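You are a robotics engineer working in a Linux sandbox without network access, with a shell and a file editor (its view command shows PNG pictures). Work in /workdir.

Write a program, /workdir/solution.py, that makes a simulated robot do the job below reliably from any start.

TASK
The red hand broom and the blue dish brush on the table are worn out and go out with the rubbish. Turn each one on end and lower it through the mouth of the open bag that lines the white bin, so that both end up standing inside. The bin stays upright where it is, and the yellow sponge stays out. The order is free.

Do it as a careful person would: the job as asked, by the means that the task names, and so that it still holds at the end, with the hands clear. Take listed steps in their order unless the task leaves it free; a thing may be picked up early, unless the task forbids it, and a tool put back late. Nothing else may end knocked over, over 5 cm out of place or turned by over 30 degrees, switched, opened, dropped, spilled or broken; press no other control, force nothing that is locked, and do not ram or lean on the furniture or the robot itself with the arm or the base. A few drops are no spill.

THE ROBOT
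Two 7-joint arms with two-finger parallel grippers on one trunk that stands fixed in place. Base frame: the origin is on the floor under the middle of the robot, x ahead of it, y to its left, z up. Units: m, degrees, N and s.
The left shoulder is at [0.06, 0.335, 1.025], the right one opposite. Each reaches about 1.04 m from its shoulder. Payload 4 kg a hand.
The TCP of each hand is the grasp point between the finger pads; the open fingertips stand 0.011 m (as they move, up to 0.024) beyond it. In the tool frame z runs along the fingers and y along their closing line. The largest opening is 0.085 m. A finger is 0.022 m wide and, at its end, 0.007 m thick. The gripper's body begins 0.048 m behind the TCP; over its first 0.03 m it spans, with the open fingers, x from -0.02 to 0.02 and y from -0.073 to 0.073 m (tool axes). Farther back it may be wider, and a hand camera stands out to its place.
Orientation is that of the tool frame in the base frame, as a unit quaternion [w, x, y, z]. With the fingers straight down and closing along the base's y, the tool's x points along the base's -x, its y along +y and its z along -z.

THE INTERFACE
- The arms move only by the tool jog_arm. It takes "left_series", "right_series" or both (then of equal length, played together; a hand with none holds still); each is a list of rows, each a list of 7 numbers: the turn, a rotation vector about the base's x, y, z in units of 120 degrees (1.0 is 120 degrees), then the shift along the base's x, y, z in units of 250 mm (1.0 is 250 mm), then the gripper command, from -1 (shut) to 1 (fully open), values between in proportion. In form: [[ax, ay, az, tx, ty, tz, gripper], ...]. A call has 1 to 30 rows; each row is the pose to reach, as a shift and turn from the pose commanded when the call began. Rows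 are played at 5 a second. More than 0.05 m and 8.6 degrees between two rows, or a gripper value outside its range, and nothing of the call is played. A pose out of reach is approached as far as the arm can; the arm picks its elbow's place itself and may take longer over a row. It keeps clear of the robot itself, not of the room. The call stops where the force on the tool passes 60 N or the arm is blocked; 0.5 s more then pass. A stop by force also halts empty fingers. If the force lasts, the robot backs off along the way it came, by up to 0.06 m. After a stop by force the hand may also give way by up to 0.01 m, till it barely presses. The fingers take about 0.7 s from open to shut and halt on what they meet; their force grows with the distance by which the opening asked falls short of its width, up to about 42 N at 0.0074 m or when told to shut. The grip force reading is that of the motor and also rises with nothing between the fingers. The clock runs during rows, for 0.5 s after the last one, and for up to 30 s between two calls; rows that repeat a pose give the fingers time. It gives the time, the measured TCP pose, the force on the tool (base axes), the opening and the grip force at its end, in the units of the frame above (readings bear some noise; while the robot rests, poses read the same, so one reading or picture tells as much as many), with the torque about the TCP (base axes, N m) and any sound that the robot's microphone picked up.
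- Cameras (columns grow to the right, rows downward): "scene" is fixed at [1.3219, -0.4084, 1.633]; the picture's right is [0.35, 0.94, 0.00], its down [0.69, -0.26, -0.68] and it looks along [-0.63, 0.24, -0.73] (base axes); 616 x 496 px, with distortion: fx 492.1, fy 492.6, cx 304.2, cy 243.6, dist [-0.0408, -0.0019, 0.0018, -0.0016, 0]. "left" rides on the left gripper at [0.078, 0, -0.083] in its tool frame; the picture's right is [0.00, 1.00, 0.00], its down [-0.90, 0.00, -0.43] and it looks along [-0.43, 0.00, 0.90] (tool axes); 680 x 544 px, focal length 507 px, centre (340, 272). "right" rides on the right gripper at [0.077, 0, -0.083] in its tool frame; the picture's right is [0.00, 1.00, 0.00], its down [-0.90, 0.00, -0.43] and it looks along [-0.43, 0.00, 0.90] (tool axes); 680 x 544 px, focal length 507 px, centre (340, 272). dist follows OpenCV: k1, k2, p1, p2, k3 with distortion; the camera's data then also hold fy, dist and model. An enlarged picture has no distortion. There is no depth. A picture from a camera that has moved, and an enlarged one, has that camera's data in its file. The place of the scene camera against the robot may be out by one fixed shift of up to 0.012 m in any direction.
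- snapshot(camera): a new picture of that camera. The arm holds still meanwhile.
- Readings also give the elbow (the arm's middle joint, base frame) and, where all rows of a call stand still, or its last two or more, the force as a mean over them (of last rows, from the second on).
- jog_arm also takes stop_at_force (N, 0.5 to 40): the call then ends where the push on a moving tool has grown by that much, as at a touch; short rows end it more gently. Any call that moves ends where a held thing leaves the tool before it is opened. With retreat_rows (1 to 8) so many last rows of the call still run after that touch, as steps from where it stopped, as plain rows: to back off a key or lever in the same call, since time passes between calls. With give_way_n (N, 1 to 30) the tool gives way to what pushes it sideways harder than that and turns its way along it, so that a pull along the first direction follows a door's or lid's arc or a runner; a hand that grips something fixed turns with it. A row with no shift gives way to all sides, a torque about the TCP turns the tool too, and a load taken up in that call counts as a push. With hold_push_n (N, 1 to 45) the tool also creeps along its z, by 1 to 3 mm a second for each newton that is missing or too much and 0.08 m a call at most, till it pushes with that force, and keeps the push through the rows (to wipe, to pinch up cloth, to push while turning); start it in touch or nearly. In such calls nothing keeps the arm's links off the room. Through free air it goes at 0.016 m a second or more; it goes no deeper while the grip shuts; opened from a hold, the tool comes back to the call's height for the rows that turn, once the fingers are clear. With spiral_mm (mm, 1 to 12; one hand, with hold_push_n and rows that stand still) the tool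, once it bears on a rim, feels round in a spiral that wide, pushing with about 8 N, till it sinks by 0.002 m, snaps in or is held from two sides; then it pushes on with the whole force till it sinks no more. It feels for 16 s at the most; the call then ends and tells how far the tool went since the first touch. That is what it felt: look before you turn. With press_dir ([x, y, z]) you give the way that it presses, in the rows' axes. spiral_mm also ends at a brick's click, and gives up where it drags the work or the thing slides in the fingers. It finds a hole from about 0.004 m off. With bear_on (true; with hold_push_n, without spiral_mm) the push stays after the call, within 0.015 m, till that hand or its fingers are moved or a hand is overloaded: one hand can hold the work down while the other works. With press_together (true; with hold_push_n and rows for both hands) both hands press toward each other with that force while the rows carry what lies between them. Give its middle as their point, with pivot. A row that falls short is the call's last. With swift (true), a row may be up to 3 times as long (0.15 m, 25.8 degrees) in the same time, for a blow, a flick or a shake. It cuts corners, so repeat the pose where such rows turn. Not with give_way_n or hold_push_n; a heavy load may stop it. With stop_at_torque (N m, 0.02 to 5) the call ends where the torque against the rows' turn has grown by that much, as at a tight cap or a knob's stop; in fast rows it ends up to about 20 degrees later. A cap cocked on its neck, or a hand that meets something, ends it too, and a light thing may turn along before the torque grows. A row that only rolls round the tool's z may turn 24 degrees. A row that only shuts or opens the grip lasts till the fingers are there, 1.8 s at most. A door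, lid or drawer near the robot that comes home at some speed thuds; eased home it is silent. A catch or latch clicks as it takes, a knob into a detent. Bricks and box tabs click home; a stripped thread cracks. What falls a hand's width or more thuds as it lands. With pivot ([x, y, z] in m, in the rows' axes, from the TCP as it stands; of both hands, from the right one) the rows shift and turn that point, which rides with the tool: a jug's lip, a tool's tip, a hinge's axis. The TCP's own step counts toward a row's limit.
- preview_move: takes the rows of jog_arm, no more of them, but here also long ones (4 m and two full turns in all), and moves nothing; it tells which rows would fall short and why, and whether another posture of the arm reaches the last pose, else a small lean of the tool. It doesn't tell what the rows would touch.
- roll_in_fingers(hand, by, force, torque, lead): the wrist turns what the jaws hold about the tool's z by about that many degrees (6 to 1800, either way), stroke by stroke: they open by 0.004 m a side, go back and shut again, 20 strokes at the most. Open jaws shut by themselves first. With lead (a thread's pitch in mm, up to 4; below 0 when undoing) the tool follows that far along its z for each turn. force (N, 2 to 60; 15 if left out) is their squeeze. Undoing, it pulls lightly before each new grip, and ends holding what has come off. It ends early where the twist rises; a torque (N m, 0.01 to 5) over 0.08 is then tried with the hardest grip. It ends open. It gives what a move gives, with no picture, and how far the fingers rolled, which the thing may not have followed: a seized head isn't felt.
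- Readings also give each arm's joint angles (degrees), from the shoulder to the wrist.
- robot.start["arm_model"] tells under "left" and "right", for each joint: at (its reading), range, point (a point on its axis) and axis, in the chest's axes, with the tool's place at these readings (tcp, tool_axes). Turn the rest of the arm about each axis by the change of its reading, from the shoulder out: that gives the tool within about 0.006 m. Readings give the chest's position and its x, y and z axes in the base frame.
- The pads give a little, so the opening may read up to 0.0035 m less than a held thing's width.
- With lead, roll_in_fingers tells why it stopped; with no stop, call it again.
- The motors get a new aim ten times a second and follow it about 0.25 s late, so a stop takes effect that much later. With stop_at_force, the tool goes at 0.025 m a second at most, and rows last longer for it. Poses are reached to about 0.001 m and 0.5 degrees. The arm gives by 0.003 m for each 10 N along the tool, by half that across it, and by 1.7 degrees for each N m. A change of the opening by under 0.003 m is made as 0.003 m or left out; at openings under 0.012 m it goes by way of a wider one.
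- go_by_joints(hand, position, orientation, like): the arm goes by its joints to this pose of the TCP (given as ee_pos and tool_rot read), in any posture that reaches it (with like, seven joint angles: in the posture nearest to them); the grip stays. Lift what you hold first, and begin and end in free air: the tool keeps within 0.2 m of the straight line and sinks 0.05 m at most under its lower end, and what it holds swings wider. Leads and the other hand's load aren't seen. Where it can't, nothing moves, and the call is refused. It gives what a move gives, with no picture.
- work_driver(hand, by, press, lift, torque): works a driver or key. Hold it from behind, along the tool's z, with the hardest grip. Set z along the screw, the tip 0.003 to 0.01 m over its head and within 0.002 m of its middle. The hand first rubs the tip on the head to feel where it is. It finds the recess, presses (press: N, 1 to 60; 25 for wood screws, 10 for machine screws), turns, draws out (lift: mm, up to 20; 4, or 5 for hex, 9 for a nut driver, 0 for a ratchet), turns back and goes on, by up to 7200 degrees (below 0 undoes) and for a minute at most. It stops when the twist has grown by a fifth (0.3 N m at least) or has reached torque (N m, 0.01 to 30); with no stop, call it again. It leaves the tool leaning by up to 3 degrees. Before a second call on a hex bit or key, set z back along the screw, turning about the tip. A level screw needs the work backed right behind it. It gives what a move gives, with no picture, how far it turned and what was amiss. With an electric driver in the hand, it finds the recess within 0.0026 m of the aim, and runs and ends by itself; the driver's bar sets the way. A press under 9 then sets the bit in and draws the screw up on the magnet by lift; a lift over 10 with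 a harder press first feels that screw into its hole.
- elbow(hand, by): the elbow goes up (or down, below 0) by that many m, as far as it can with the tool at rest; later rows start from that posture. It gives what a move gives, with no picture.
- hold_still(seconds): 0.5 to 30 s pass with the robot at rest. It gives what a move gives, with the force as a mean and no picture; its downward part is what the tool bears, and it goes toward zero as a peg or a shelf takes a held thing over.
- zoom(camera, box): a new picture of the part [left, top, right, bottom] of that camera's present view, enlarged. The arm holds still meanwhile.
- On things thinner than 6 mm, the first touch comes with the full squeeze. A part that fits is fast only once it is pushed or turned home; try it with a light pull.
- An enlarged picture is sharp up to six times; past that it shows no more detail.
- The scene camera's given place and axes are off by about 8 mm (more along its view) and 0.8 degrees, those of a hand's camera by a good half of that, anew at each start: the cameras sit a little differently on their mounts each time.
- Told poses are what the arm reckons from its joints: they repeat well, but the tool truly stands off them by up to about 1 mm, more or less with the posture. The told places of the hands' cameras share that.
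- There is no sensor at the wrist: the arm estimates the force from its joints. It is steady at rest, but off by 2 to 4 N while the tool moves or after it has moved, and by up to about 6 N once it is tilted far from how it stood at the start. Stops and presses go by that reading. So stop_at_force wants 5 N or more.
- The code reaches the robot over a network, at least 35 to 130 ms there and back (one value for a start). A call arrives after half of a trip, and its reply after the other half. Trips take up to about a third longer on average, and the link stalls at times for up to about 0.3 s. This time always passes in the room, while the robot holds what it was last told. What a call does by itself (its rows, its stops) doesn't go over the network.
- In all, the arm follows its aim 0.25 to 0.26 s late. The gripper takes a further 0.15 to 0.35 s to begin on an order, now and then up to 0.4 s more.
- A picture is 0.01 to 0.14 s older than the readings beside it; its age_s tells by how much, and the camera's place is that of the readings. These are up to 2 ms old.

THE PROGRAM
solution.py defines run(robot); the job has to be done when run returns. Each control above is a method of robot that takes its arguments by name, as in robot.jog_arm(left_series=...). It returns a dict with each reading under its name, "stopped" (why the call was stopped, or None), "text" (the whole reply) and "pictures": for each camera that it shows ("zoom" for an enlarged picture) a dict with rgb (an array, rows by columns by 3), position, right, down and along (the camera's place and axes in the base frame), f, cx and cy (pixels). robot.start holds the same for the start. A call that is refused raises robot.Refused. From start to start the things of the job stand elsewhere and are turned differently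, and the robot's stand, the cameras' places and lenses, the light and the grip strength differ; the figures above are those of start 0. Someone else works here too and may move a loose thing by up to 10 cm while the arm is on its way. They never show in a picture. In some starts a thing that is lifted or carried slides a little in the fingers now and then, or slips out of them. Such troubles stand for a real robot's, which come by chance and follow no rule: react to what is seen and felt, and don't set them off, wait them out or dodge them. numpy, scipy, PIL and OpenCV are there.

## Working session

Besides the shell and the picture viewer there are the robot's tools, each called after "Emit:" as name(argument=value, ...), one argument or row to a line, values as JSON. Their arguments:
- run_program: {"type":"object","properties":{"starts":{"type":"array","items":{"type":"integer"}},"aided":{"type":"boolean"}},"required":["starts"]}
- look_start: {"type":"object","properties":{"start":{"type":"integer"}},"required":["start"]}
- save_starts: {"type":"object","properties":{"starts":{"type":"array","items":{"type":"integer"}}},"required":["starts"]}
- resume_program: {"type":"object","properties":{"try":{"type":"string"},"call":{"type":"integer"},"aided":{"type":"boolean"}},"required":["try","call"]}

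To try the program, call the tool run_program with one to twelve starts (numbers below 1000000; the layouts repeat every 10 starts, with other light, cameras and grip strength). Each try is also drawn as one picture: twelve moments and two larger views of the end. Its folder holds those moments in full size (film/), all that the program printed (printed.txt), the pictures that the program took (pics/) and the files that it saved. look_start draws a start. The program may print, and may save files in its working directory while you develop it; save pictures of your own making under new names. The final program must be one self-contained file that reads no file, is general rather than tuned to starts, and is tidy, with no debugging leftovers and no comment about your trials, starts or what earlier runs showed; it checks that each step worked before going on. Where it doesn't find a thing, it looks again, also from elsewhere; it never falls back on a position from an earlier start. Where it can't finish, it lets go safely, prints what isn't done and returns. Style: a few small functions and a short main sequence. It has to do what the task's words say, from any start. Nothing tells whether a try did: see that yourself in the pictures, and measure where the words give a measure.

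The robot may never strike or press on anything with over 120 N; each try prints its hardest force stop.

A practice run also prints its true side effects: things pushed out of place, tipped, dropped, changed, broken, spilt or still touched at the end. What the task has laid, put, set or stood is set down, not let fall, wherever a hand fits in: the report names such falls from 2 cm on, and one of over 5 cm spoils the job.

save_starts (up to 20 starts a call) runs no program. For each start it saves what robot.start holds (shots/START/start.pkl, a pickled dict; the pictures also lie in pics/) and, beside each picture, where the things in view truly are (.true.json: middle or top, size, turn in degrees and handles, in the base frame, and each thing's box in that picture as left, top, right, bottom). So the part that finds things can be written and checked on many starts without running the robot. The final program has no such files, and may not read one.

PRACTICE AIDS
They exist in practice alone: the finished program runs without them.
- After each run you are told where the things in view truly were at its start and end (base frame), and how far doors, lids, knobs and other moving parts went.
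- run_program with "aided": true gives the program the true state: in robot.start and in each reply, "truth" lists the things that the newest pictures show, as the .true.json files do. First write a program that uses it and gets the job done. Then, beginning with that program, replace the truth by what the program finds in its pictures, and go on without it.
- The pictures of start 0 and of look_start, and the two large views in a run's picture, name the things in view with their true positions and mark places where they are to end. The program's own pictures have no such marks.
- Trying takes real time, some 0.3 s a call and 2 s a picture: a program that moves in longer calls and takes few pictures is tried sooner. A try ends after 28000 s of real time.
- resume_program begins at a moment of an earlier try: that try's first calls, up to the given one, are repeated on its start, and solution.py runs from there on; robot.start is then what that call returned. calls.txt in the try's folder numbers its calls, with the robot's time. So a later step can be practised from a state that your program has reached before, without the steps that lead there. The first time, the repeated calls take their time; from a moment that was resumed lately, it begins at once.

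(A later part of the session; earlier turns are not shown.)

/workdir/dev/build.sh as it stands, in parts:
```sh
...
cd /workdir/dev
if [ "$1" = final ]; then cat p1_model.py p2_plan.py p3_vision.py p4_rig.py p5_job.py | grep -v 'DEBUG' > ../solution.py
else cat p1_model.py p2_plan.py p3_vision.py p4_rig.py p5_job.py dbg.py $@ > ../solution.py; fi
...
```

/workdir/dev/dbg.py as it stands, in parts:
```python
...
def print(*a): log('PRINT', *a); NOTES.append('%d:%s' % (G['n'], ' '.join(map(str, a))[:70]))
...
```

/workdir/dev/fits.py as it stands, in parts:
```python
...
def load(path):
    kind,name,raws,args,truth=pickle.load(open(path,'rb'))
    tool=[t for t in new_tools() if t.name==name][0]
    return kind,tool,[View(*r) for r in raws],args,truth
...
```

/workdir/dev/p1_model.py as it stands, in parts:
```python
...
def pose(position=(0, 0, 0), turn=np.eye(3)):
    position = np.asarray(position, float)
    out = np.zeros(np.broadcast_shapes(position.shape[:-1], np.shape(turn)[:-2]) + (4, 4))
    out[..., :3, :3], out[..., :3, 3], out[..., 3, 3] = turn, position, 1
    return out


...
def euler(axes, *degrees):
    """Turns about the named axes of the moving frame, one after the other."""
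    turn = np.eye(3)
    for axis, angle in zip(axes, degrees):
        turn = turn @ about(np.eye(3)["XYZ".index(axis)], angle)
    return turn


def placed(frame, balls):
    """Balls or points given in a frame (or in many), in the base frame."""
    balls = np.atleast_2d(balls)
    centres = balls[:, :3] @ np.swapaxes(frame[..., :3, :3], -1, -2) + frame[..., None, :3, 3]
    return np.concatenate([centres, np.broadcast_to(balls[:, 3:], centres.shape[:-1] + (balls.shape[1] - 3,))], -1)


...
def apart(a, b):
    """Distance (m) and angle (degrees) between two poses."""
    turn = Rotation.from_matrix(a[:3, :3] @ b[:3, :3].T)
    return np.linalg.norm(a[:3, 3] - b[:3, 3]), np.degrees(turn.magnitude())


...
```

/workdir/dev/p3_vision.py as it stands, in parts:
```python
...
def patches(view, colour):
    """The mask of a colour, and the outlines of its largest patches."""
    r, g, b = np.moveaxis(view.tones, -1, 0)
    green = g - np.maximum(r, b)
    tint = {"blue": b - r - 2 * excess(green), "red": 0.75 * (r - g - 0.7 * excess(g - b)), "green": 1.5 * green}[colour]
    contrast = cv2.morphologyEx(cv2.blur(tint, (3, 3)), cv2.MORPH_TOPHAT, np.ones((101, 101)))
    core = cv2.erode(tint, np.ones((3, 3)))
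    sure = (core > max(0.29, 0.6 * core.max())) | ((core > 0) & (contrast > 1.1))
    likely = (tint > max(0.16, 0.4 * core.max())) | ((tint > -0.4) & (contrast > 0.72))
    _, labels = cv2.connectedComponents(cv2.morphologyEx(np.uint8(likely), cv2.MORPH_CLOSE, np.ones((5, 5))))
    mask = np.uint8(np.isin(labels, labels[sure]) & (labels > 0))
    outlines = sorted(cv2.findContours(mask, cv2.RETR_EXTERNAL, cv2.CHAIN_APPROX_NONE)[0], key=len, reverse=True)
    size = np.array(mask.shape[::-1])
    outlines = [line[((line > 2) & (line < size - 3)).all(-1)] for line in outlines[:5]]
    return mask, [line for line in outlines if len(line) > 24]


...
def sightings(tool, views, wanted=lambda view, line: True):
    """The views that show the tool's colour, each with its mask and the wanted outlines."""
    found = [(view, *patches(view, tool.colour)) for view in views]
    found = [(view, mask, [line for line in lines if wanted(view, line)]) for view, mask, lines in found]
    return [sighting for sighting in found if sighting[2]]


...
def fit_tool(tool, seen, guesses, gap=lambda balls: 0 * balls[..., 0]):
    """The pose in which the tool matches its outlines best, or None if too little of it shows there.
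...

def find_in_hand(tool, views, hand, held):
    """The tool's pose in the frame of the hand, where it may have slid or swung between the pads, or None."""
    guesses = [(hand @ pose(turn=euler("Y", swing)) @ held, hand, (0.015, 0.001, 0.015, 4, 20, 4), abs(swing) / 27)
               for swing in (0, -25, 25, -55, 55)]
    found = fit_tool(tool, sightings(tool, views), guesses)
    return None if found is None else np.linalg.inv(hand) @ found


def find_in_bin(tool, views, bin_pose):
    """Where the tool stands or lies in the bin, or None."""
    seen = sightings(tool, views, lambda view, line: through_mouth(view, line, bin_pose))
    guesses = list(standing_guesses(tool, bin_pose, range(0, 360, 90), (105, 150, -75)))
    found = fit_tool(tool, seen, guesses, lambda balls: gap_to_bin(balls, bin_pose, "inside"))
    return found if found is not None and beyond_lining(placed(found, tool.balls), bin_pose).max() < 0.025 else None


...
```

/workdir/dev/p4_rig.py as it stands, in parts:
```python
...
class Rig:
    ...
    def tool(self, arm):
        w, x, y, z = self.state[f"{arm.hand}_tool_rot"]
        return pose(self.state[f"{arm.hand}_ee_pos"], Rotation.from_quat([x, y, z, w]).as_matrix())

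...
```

View /tmp/m.png

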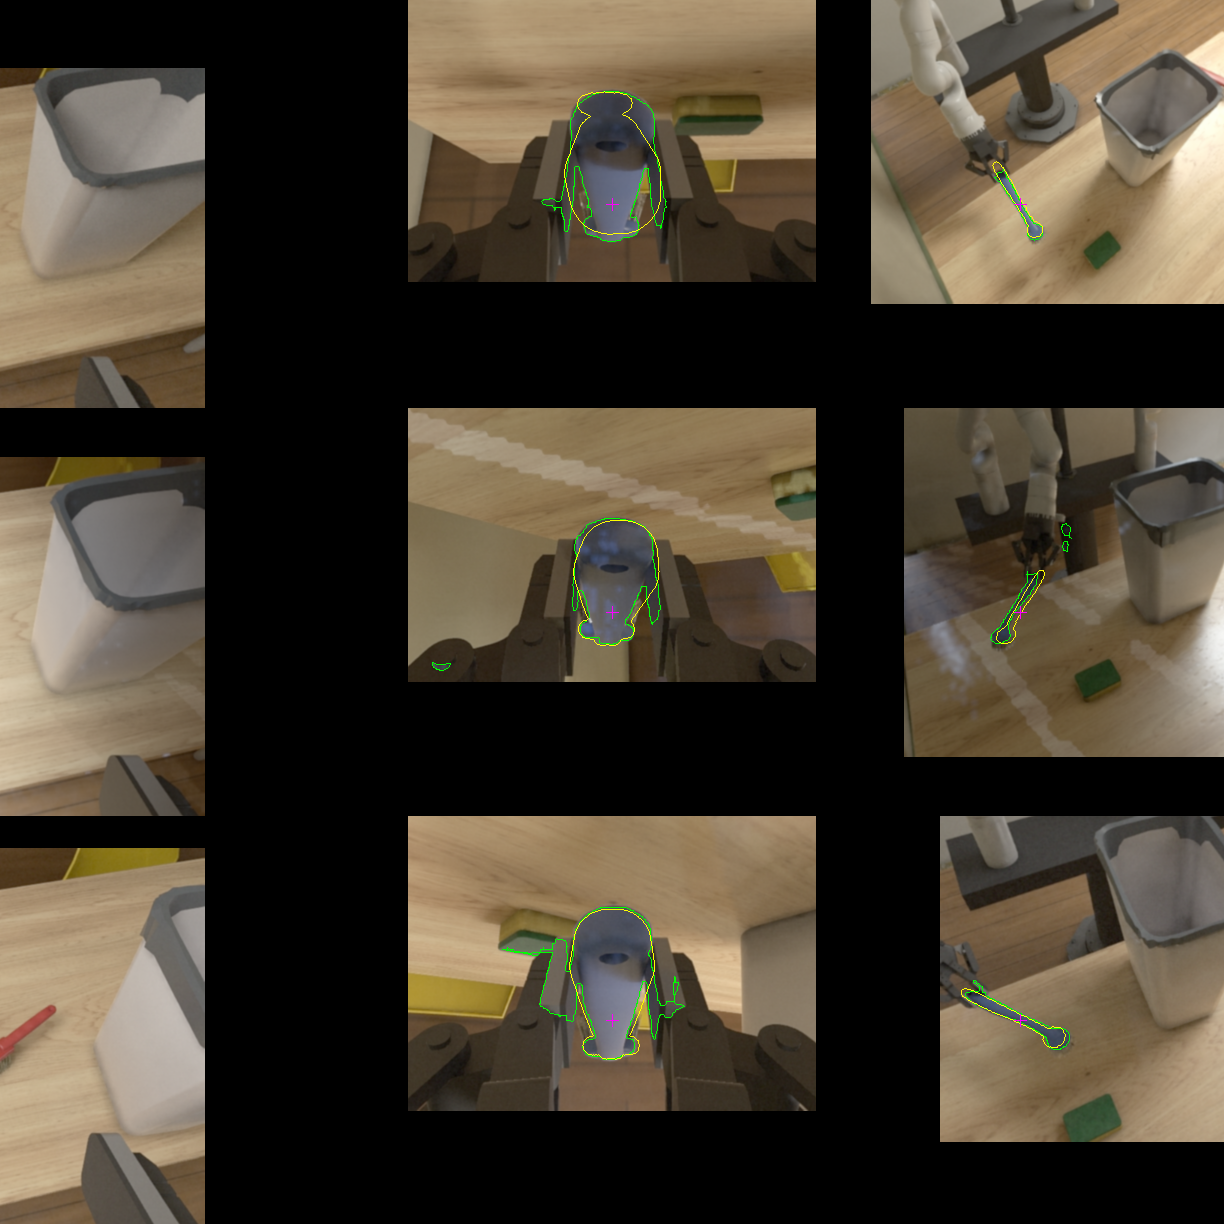

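```bash
cd /workdir/dev; cat > t_slide.py <<'E'
from fits import *
for d in sorted(glob.glob('/workdir/runs/0[12]*')):
    last=None; out=[]
    for p in sorted(glob.glob(d+'/fit_*.pkl')):
        if 'hand' not in p[-9:]: last=None; continue
        try: kind,name,raws,(hand,held),t=pickle.load(open(p,'rb'))
        except Exception: continue
        if not t: continue
        c,h=placed(np.linalg.inv(hand),np.array([t['centre'],t['handles'][0]])); a=np.degrees(np.arctan2((c-h)[0],(c-h)[2]))
        if last is not None:
            e=1000*(h-last[0]); da=a-last[1]
            if np.abs(e).max()>4 or abs(da)>3: out.append('%s %s d %s swing %.0f'%(p[-11:-9],name[:4],e.round().astype(int),da))
        last=h,a
    if out: print(d[14:],' | '.join(out))
E
python3 t_slide.py | cut -c1-220
```

```text
023_start0 06 dish d [1 0 1] swing 4
023_start13 07 dish d [-5  2  4] swing -1 | 70 hand d [-6 -1  5] swing 0
023_start8 18 dish d [0 1 5] swing 4
023_start9 13 dish d [1 0 2] swing 4 | 19 dish d [-7  0  3] swing -2 | 20 dish d [-9 -1  5] swing -1
028_start1 15 dish d [ 6 -1  6] swing 10 | 38 dish d [3 0 2] swing 9
028_start13 28 hand d [ 0 -1 -1] swing 4 | 43 hand d [-1 -1  2] swing 7
028_start4 30 hand d [-2  0  1] swing 19
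028_start5 13 dish d [4 0 5] swing 16 | 37 hand d [11  0 11] swing 19
```

```bash
cd /workdir/dev; python3 - <<'E'
s=open('p3_vision.py').read()
s=s.replace("(0.015, 0.001, 0.015, 4, 20, 4), abs(swing) / 27)\n               for swing in (0, -25, 25, -55, 55)]","(HP[0], 0.001, HP[0], 4, HP[1], 4), abs(swing) * HP[2])\n               for swing in (0, -20, 20, -45, 45)]")
open('p3_vision.py','w').write(s)
E
cat > t_hand.py <<'E'
from fits import *
from multiprocessing import Pool
def one(p):
    kind,tool,views,(hand,held),t=load(p)
    if not t or t['centre'][2]<.75: return
    hp=(-.065,0,-.006) if tool.name[0]=='d' else (-.086,0,.024)
    def err(P):
        c=P[:3,3]-t['centre']; h=placed(P,hp)[0]-t['handles'][0]; f=1000*(c+(c-h)*1.5); ax=f@P[:3,0]; return abs(ax),np.linalg.norm(f-ax*P[:3,0])
    H=find_in_hand(tool,views,hand,held); d,a=(0,0) if H is None else apart(np.linalg.inv(H),np.linalg.inv(held))
    return p[14:-9],err(hand@held),err(hand@(held if H is None else H)),err(hand@(H if d>.016 or a>6 else held))
if __name__=='__main__':
    R=[r for r in Pool(2).map(one,sorted(glob.glob('/workdir/runs/02[3-9]*/fit_*_hand.pkl'))) if r]; R=[r for r in R if r[1][1]<90 and r[1][0]<40]
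    for k,n in((1,'prior'),(2,'fit'),(3,'used')): print(n,np.percentile([r[k] for r in R],[50,90,97,100],axis=0).T.round().astype(int).tolist(),end=' ')
    print(len(R),[r[0] for r in R if r[3][1]>r[1][1]+15])
E
export OMP_NUM_THREADS=1 OPENBLAS_NUM_THREADS=1; for p in .015,20,.04 .008,20,.15 .004,15,.15 .008,8,.15 .004,8,.1; do P=$p python3 t_hand.py; done
```

```text
prior [[4, 16, 27, 40], [4, 15, 35, 71]] fit [[5, 16, 25, 39], [7, 18, 69, 125]] used [[4, 15, 26, 40], [4, 18, 69, 125]] 186 ['023_start1/fit_05', '023_start6/fit_07', '023_start8/fit_19', '023_start9/fit_20', '028_start1/fit_14', '028_start1/fit_19', '028_start1/fit_20', '028_start5/fit_18', '028_start6/fit_38', '028_start6/fit_39', '028_start6/fit_43', '028_start6/fit_44']
prior [[4, 16, 27, 40], [4, 15, 35, 71]] fit [[5, 14, 26, 39], [6, 17, 43, 89]] used [[4, 15, 27, 40], [4, 17, 39, 89]] 186 ['023_start6/fit_07', '023_start8/fit_19', '028_start1/fit_14', '028_start1/fit_19', '028_start1/fit_20', '028_start6/fit_38', '028_start6/fit_39', '028_start6/fit_44']
prior [[4, 16, 27, 40], [4, 15, 35, 71]] fit [[4, 14, 26, 39], [6, 17, 44, 89]] used [[4, 15, 27, 40], [4, 16, 41, 89]] 186 ['023_start6/fit_07', '023_start8/fit_19', '028_start1/fit_14', '028_start1/fit_19', '028_start6/fit_38', '028_start6/fit_44']
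prior [[4, 16, 27, 40], [4, 15, 35, 71]] fit [[4, 15, 24, 39], [6, 16, 48, 89]] used [[4, 16, 24, 40], [4, 16, 49, 89]] 186 ['023_start6/fit_07', '023_start7/fit_19', '023_start8/fit_19', '023_start9/fit_20', '028_start6/fit_44']
prior [[4, 16, 27, 40], [4, 15, 35, 71]] fit [[4, 15, 26, 39], [5, 16, 54, 89]] used [[4, 16, 24, 40], [4, 17, 56, 89]] 186 ['023_start6/fit_07', '023_start7/fit_19', '023_start8/fit_19', '023_start9/fit_20', '028_start1/fit_14', '028_start6/fit_44']
```

```bash
cd /workdir/dev; cat >> t_hand.py <<'E'
    if 'v' in sys.argv: print(' | '.join('%s %d>%d'%(r[0].replace('start','').replace('fit_',''),r[1][1],r[3][1]) for r in R if max(r[1][1],r[3][1])>17))
E
export OMP_NUM_THREADS=1 OPENBLAS_NUM_THREADS=1; P=.008,15,.15 python3 t_hand.py v | tail -1; P=.008,15,.15 python3 fits.py 028_start1/fit_14 028_start1/fit_15 028_start5/fit_13 >/dev/null;  grep -E "\] (1[345]) hand" ../runs/028_start[15]/log.txt | cut -c20-250
```

```text
023_1/05 18>18 | 023_13/69 24>24 | 023_13/70 24>24 | 023_6/07 9>89 | 023_7/21 17>17 | 023_8/18 17>17 | 023_8/19 6>66 | 028_1/14 7>49 | 028_1/15 38>38 | 028_1/19 5>25 | 028_1/21 53>53 | 028_1/38 31>8 | 028_13/43 28>4 | 028_4/29 17>17 | 028_4/30 70>11 | 028_4/37 40>5 | 028_5/13 50>2 | 028_5/22 22>22 | 028_6/27 17>17 | 028_6/38 1>31 | 028_6/39 3>42 | 028_6/40 45>45 | 028_6/44 11>51
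log.txt:[ 83 124.4] 14 hand alpha -56 tcp [-95.  -0. -25.] -> alpha -76 tcp [-98.  -0. -16.] w [(0.0204, 26.9)] [ 0.696 -0.357  0.807] yaw   42 tilt 152 lean 62 cost 12 cov 0.88 marg 5.1 | err [-10 -19  43] true yaw 42 tilt 130 !!E
log.txt:[ 87 126.4] 15 hand alpha -56 tcp [-95.  -0. -25.] -> alpha -57 tcp [-99.  -0. -20.] w [(0.0153, 26.8)] [ 0.701 -0.352  0.861] yaw   43 tilt 171 lean 81 cost 12 cov 0.77 marg 98.3 | err [ -5 -12  26] true yaw 39 tilt 99 !!E
log.txt:[ 78 112.7] 13 hand alpha -48 tcp [-97.  -0.   5.] -> alpha -29 tcp [-89.   0.   5.] w [(0.0243, 31.3)] [ 0.666 -0.326  0.831] yaw   54 tilt  19 lean 71 cost 27 cov 1.00 marg 5.9 | err [-10 -14  -4] true yaw 54 tilt 16
```

View /tmp/m.png

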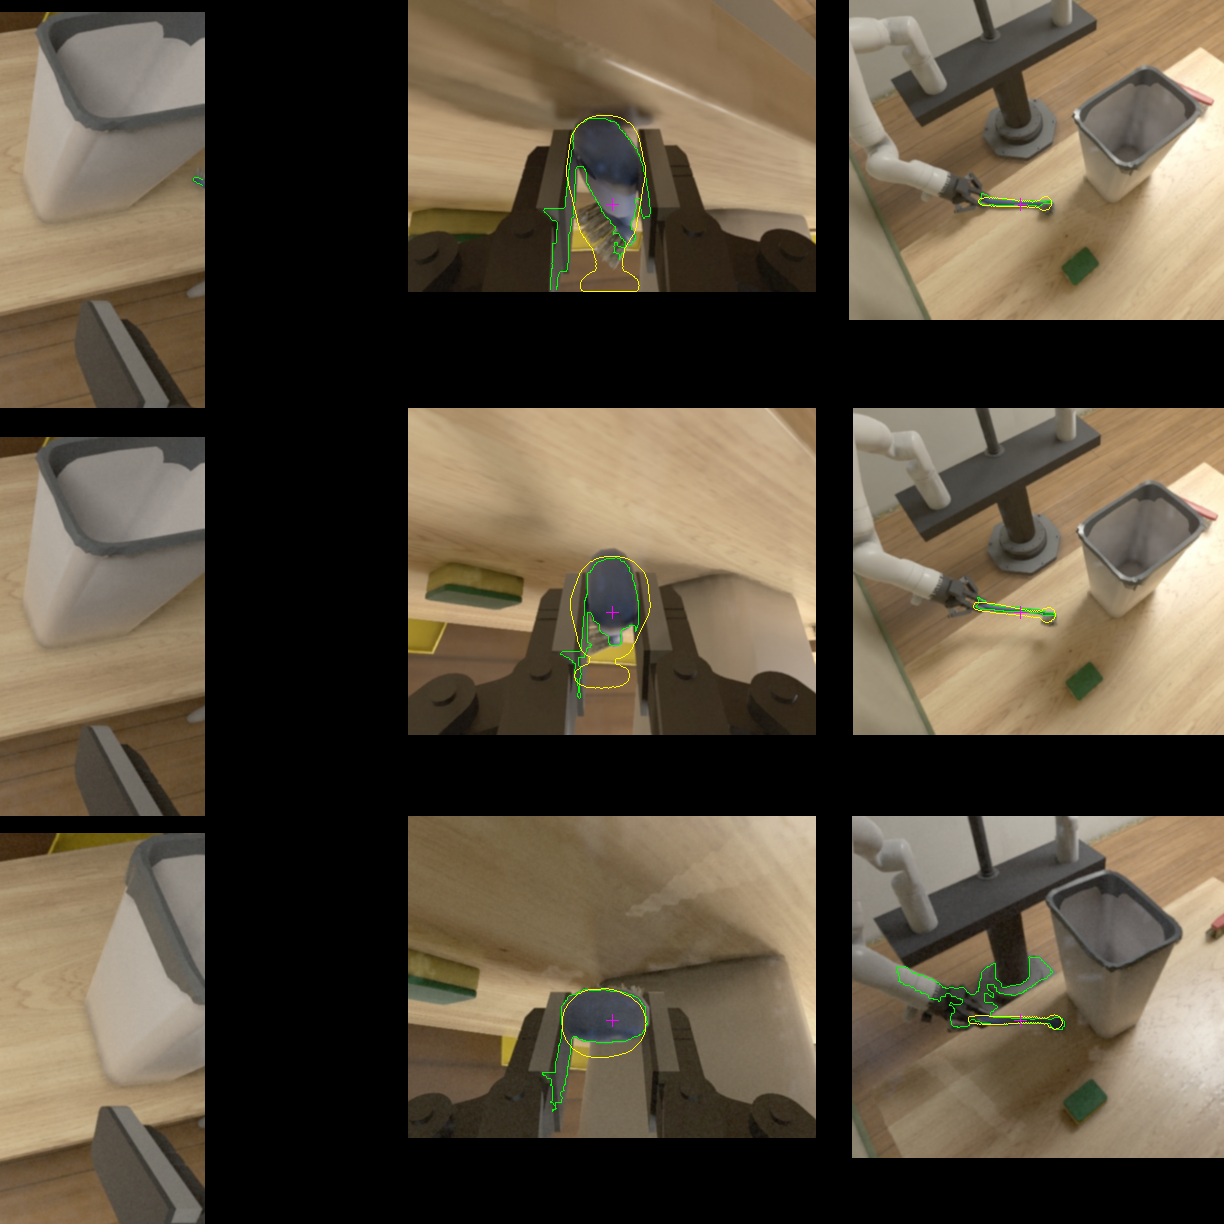

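```bash
cd /workdir/dev; python3 - <<'E'
s=open('p3_vision.py').read()
a=s.index('def find_in_hand'); b=s.index('def find_in_bin')
s=s[:a]+'''def find_in_hand(tool, views, hand, held):
    """The tool's pose in the frame of the hand, where the pads may have rolled it or let it slide or swing; or None."""
    pivot = pose(min(tool.plastic[:, :3], key=lambda point: np.linalg.norm(placed(held, point))) * [1, 0, 1])
    squaring = (np.degrees(np.arctan2(held[1, 2], held[1, 1])) + np.arange(0, 360, 90)) % 360 - 180
    guesses = [(hand @ pose(turn=euler("Y", swing)) @ held @ pivot @ pose(turn=euler("X", roll)) @ np.linalg.inv(pivot),
                hand, (0.008, 0.001, 0.008, 4, 15, 4), abs(swing) / 7 + (roll / HP) ** 2)
               for swing, roll in product((0, -20, 20, -45, 45), (0, *squaring))]
    found = fit_tool(tool, sightings(tool, views), guesses)
    return None if found is None else np.linalg.inv(hand) @ found


'''+s[b:]
s=s.replace('''    outlines = sorted(''','''    close_up = cv2.dilate(cv2.distanceTransform(mask, cv2.DIST_L2, 3), np.ones((201, 201))) > 32
    mask = np.where(close_up, cv2.morphologyEx(mask, cv2.MORPH_OPEN, np.ones((17, 17))), mask)
    outlines = sorted(''')
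open('p3_vision.py','w').write(s)
s=open('t_hand.py').read()
s=s.replace("if not t or t['centre'][2]<.75: return","if not t or t['centre'][2]<.75 or (hand[2,2]<-.3 and hand[2,0]>0 and .93<hand[2,3]<1.05 and abs((hand@held)[2,0])>.8): return")
s=s.replace("err(hand@(H if d>.016 or a>6 else held))","err(hand@(H if d>.016 or a>6 else held)),'%s %.0f>%.0f/%.0f'%(tool.name[0],*[np.degrees(np.arccos((hand@X)[2,2])) for X in(held,held if H is None else H)],t['tilt']),a")
s=s.replace("'%s %d>%d'%(r[0].replace('start','').replace('fit_',''),r[1][1],r[3][1]) for r in R if max(r[1][1],r[3][1])>17","'%s %d>%d %s'%(r[0].replace('start','').replace('fit_',''),r[1][1],r[3][1],r[4]) for r in R if max(r[1][1],r[3][1])>17 or r[5]>25")
open('t_hand.py','w').write(s)
E
export OMP_NUM_THREADS=1 OPENBLAS_NUM_THREADS=1; P=45 python3 t_hand.py v; python3 t_all.py '02[38]_*' table rolled; python3 t_all.py '02[38]_*' table up
```

```text
prior [[4, 14, 25, 40], [4, 15, 35, 71]] fit [[4, 13, 25, 39], [6, 16, 24, 82]] used [[4, 14, 25, 40], [3, 15, 29, 82]] 182 ['028_start1/fit_14', '028_start1/fit_19', '028_start6/fit_38', '028_start6/fit_44']
023_1/05 18>18 d 4>2/0 | 023_13/69 24>24 h 6>6/0 | 023_13/70 24>24 h 101>99/95 | 023_7/21 17>17 h 102>102/98 | 023_8/18 17>17 d 84>79/82 | 028_1/14 7>82 d 172>152/130 | 028_1/15 38>38 d 172>169/99 | 028_1/19 5>21 d 172>165/132 | 028_1/21 53>53 d 154>157/132 | 028_1/38 31>31 d 172>176/126 | 028_13/43 28>10 h 79>70/72 | 028_4/29 17>17 h 90>90/90 | 028_4/30 70>13 h 90>90/89 | 028_4/37 40>6 h 76>67/66 | 028_5/13 50>2 d 0>14/16 | 028_5/22 22>14 d 85>102/102 | 028_6/27 17>3 h 90>102/102 | 028_6/38 1>23 h 177>177/177 | 028_6/40 45>45 h 171>171/177 | 028_6/44 11>49 h 176>161/173
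028_s4/26 hand  h [-6  3 45] tilt   0/ 90 at [0.73 0.36 0.77] cost 15 cov 0.53 marg  0.6
028_s6/30 hand* h [  3 -69  -7] tilt 177/ 90 at [0.66 0.35 0.77] cost  7 cov 0.47 marg  0.6
028_s6/31 hand* h [  0 -69  -7] tilt 177/ 90 at [0.66 0.35 0.77] cost  6 cov 0.55 marg  4.7
3 of 86 rms [ 4.151 11.356  5.405] median 4.8 cover pct [0.455 0.534 0.636] t 0.6

0 of 170 rms [4.002 3.534 0.63 ] median 4.8 cover pct [0.534 1.    1.   ] t 0.5
```

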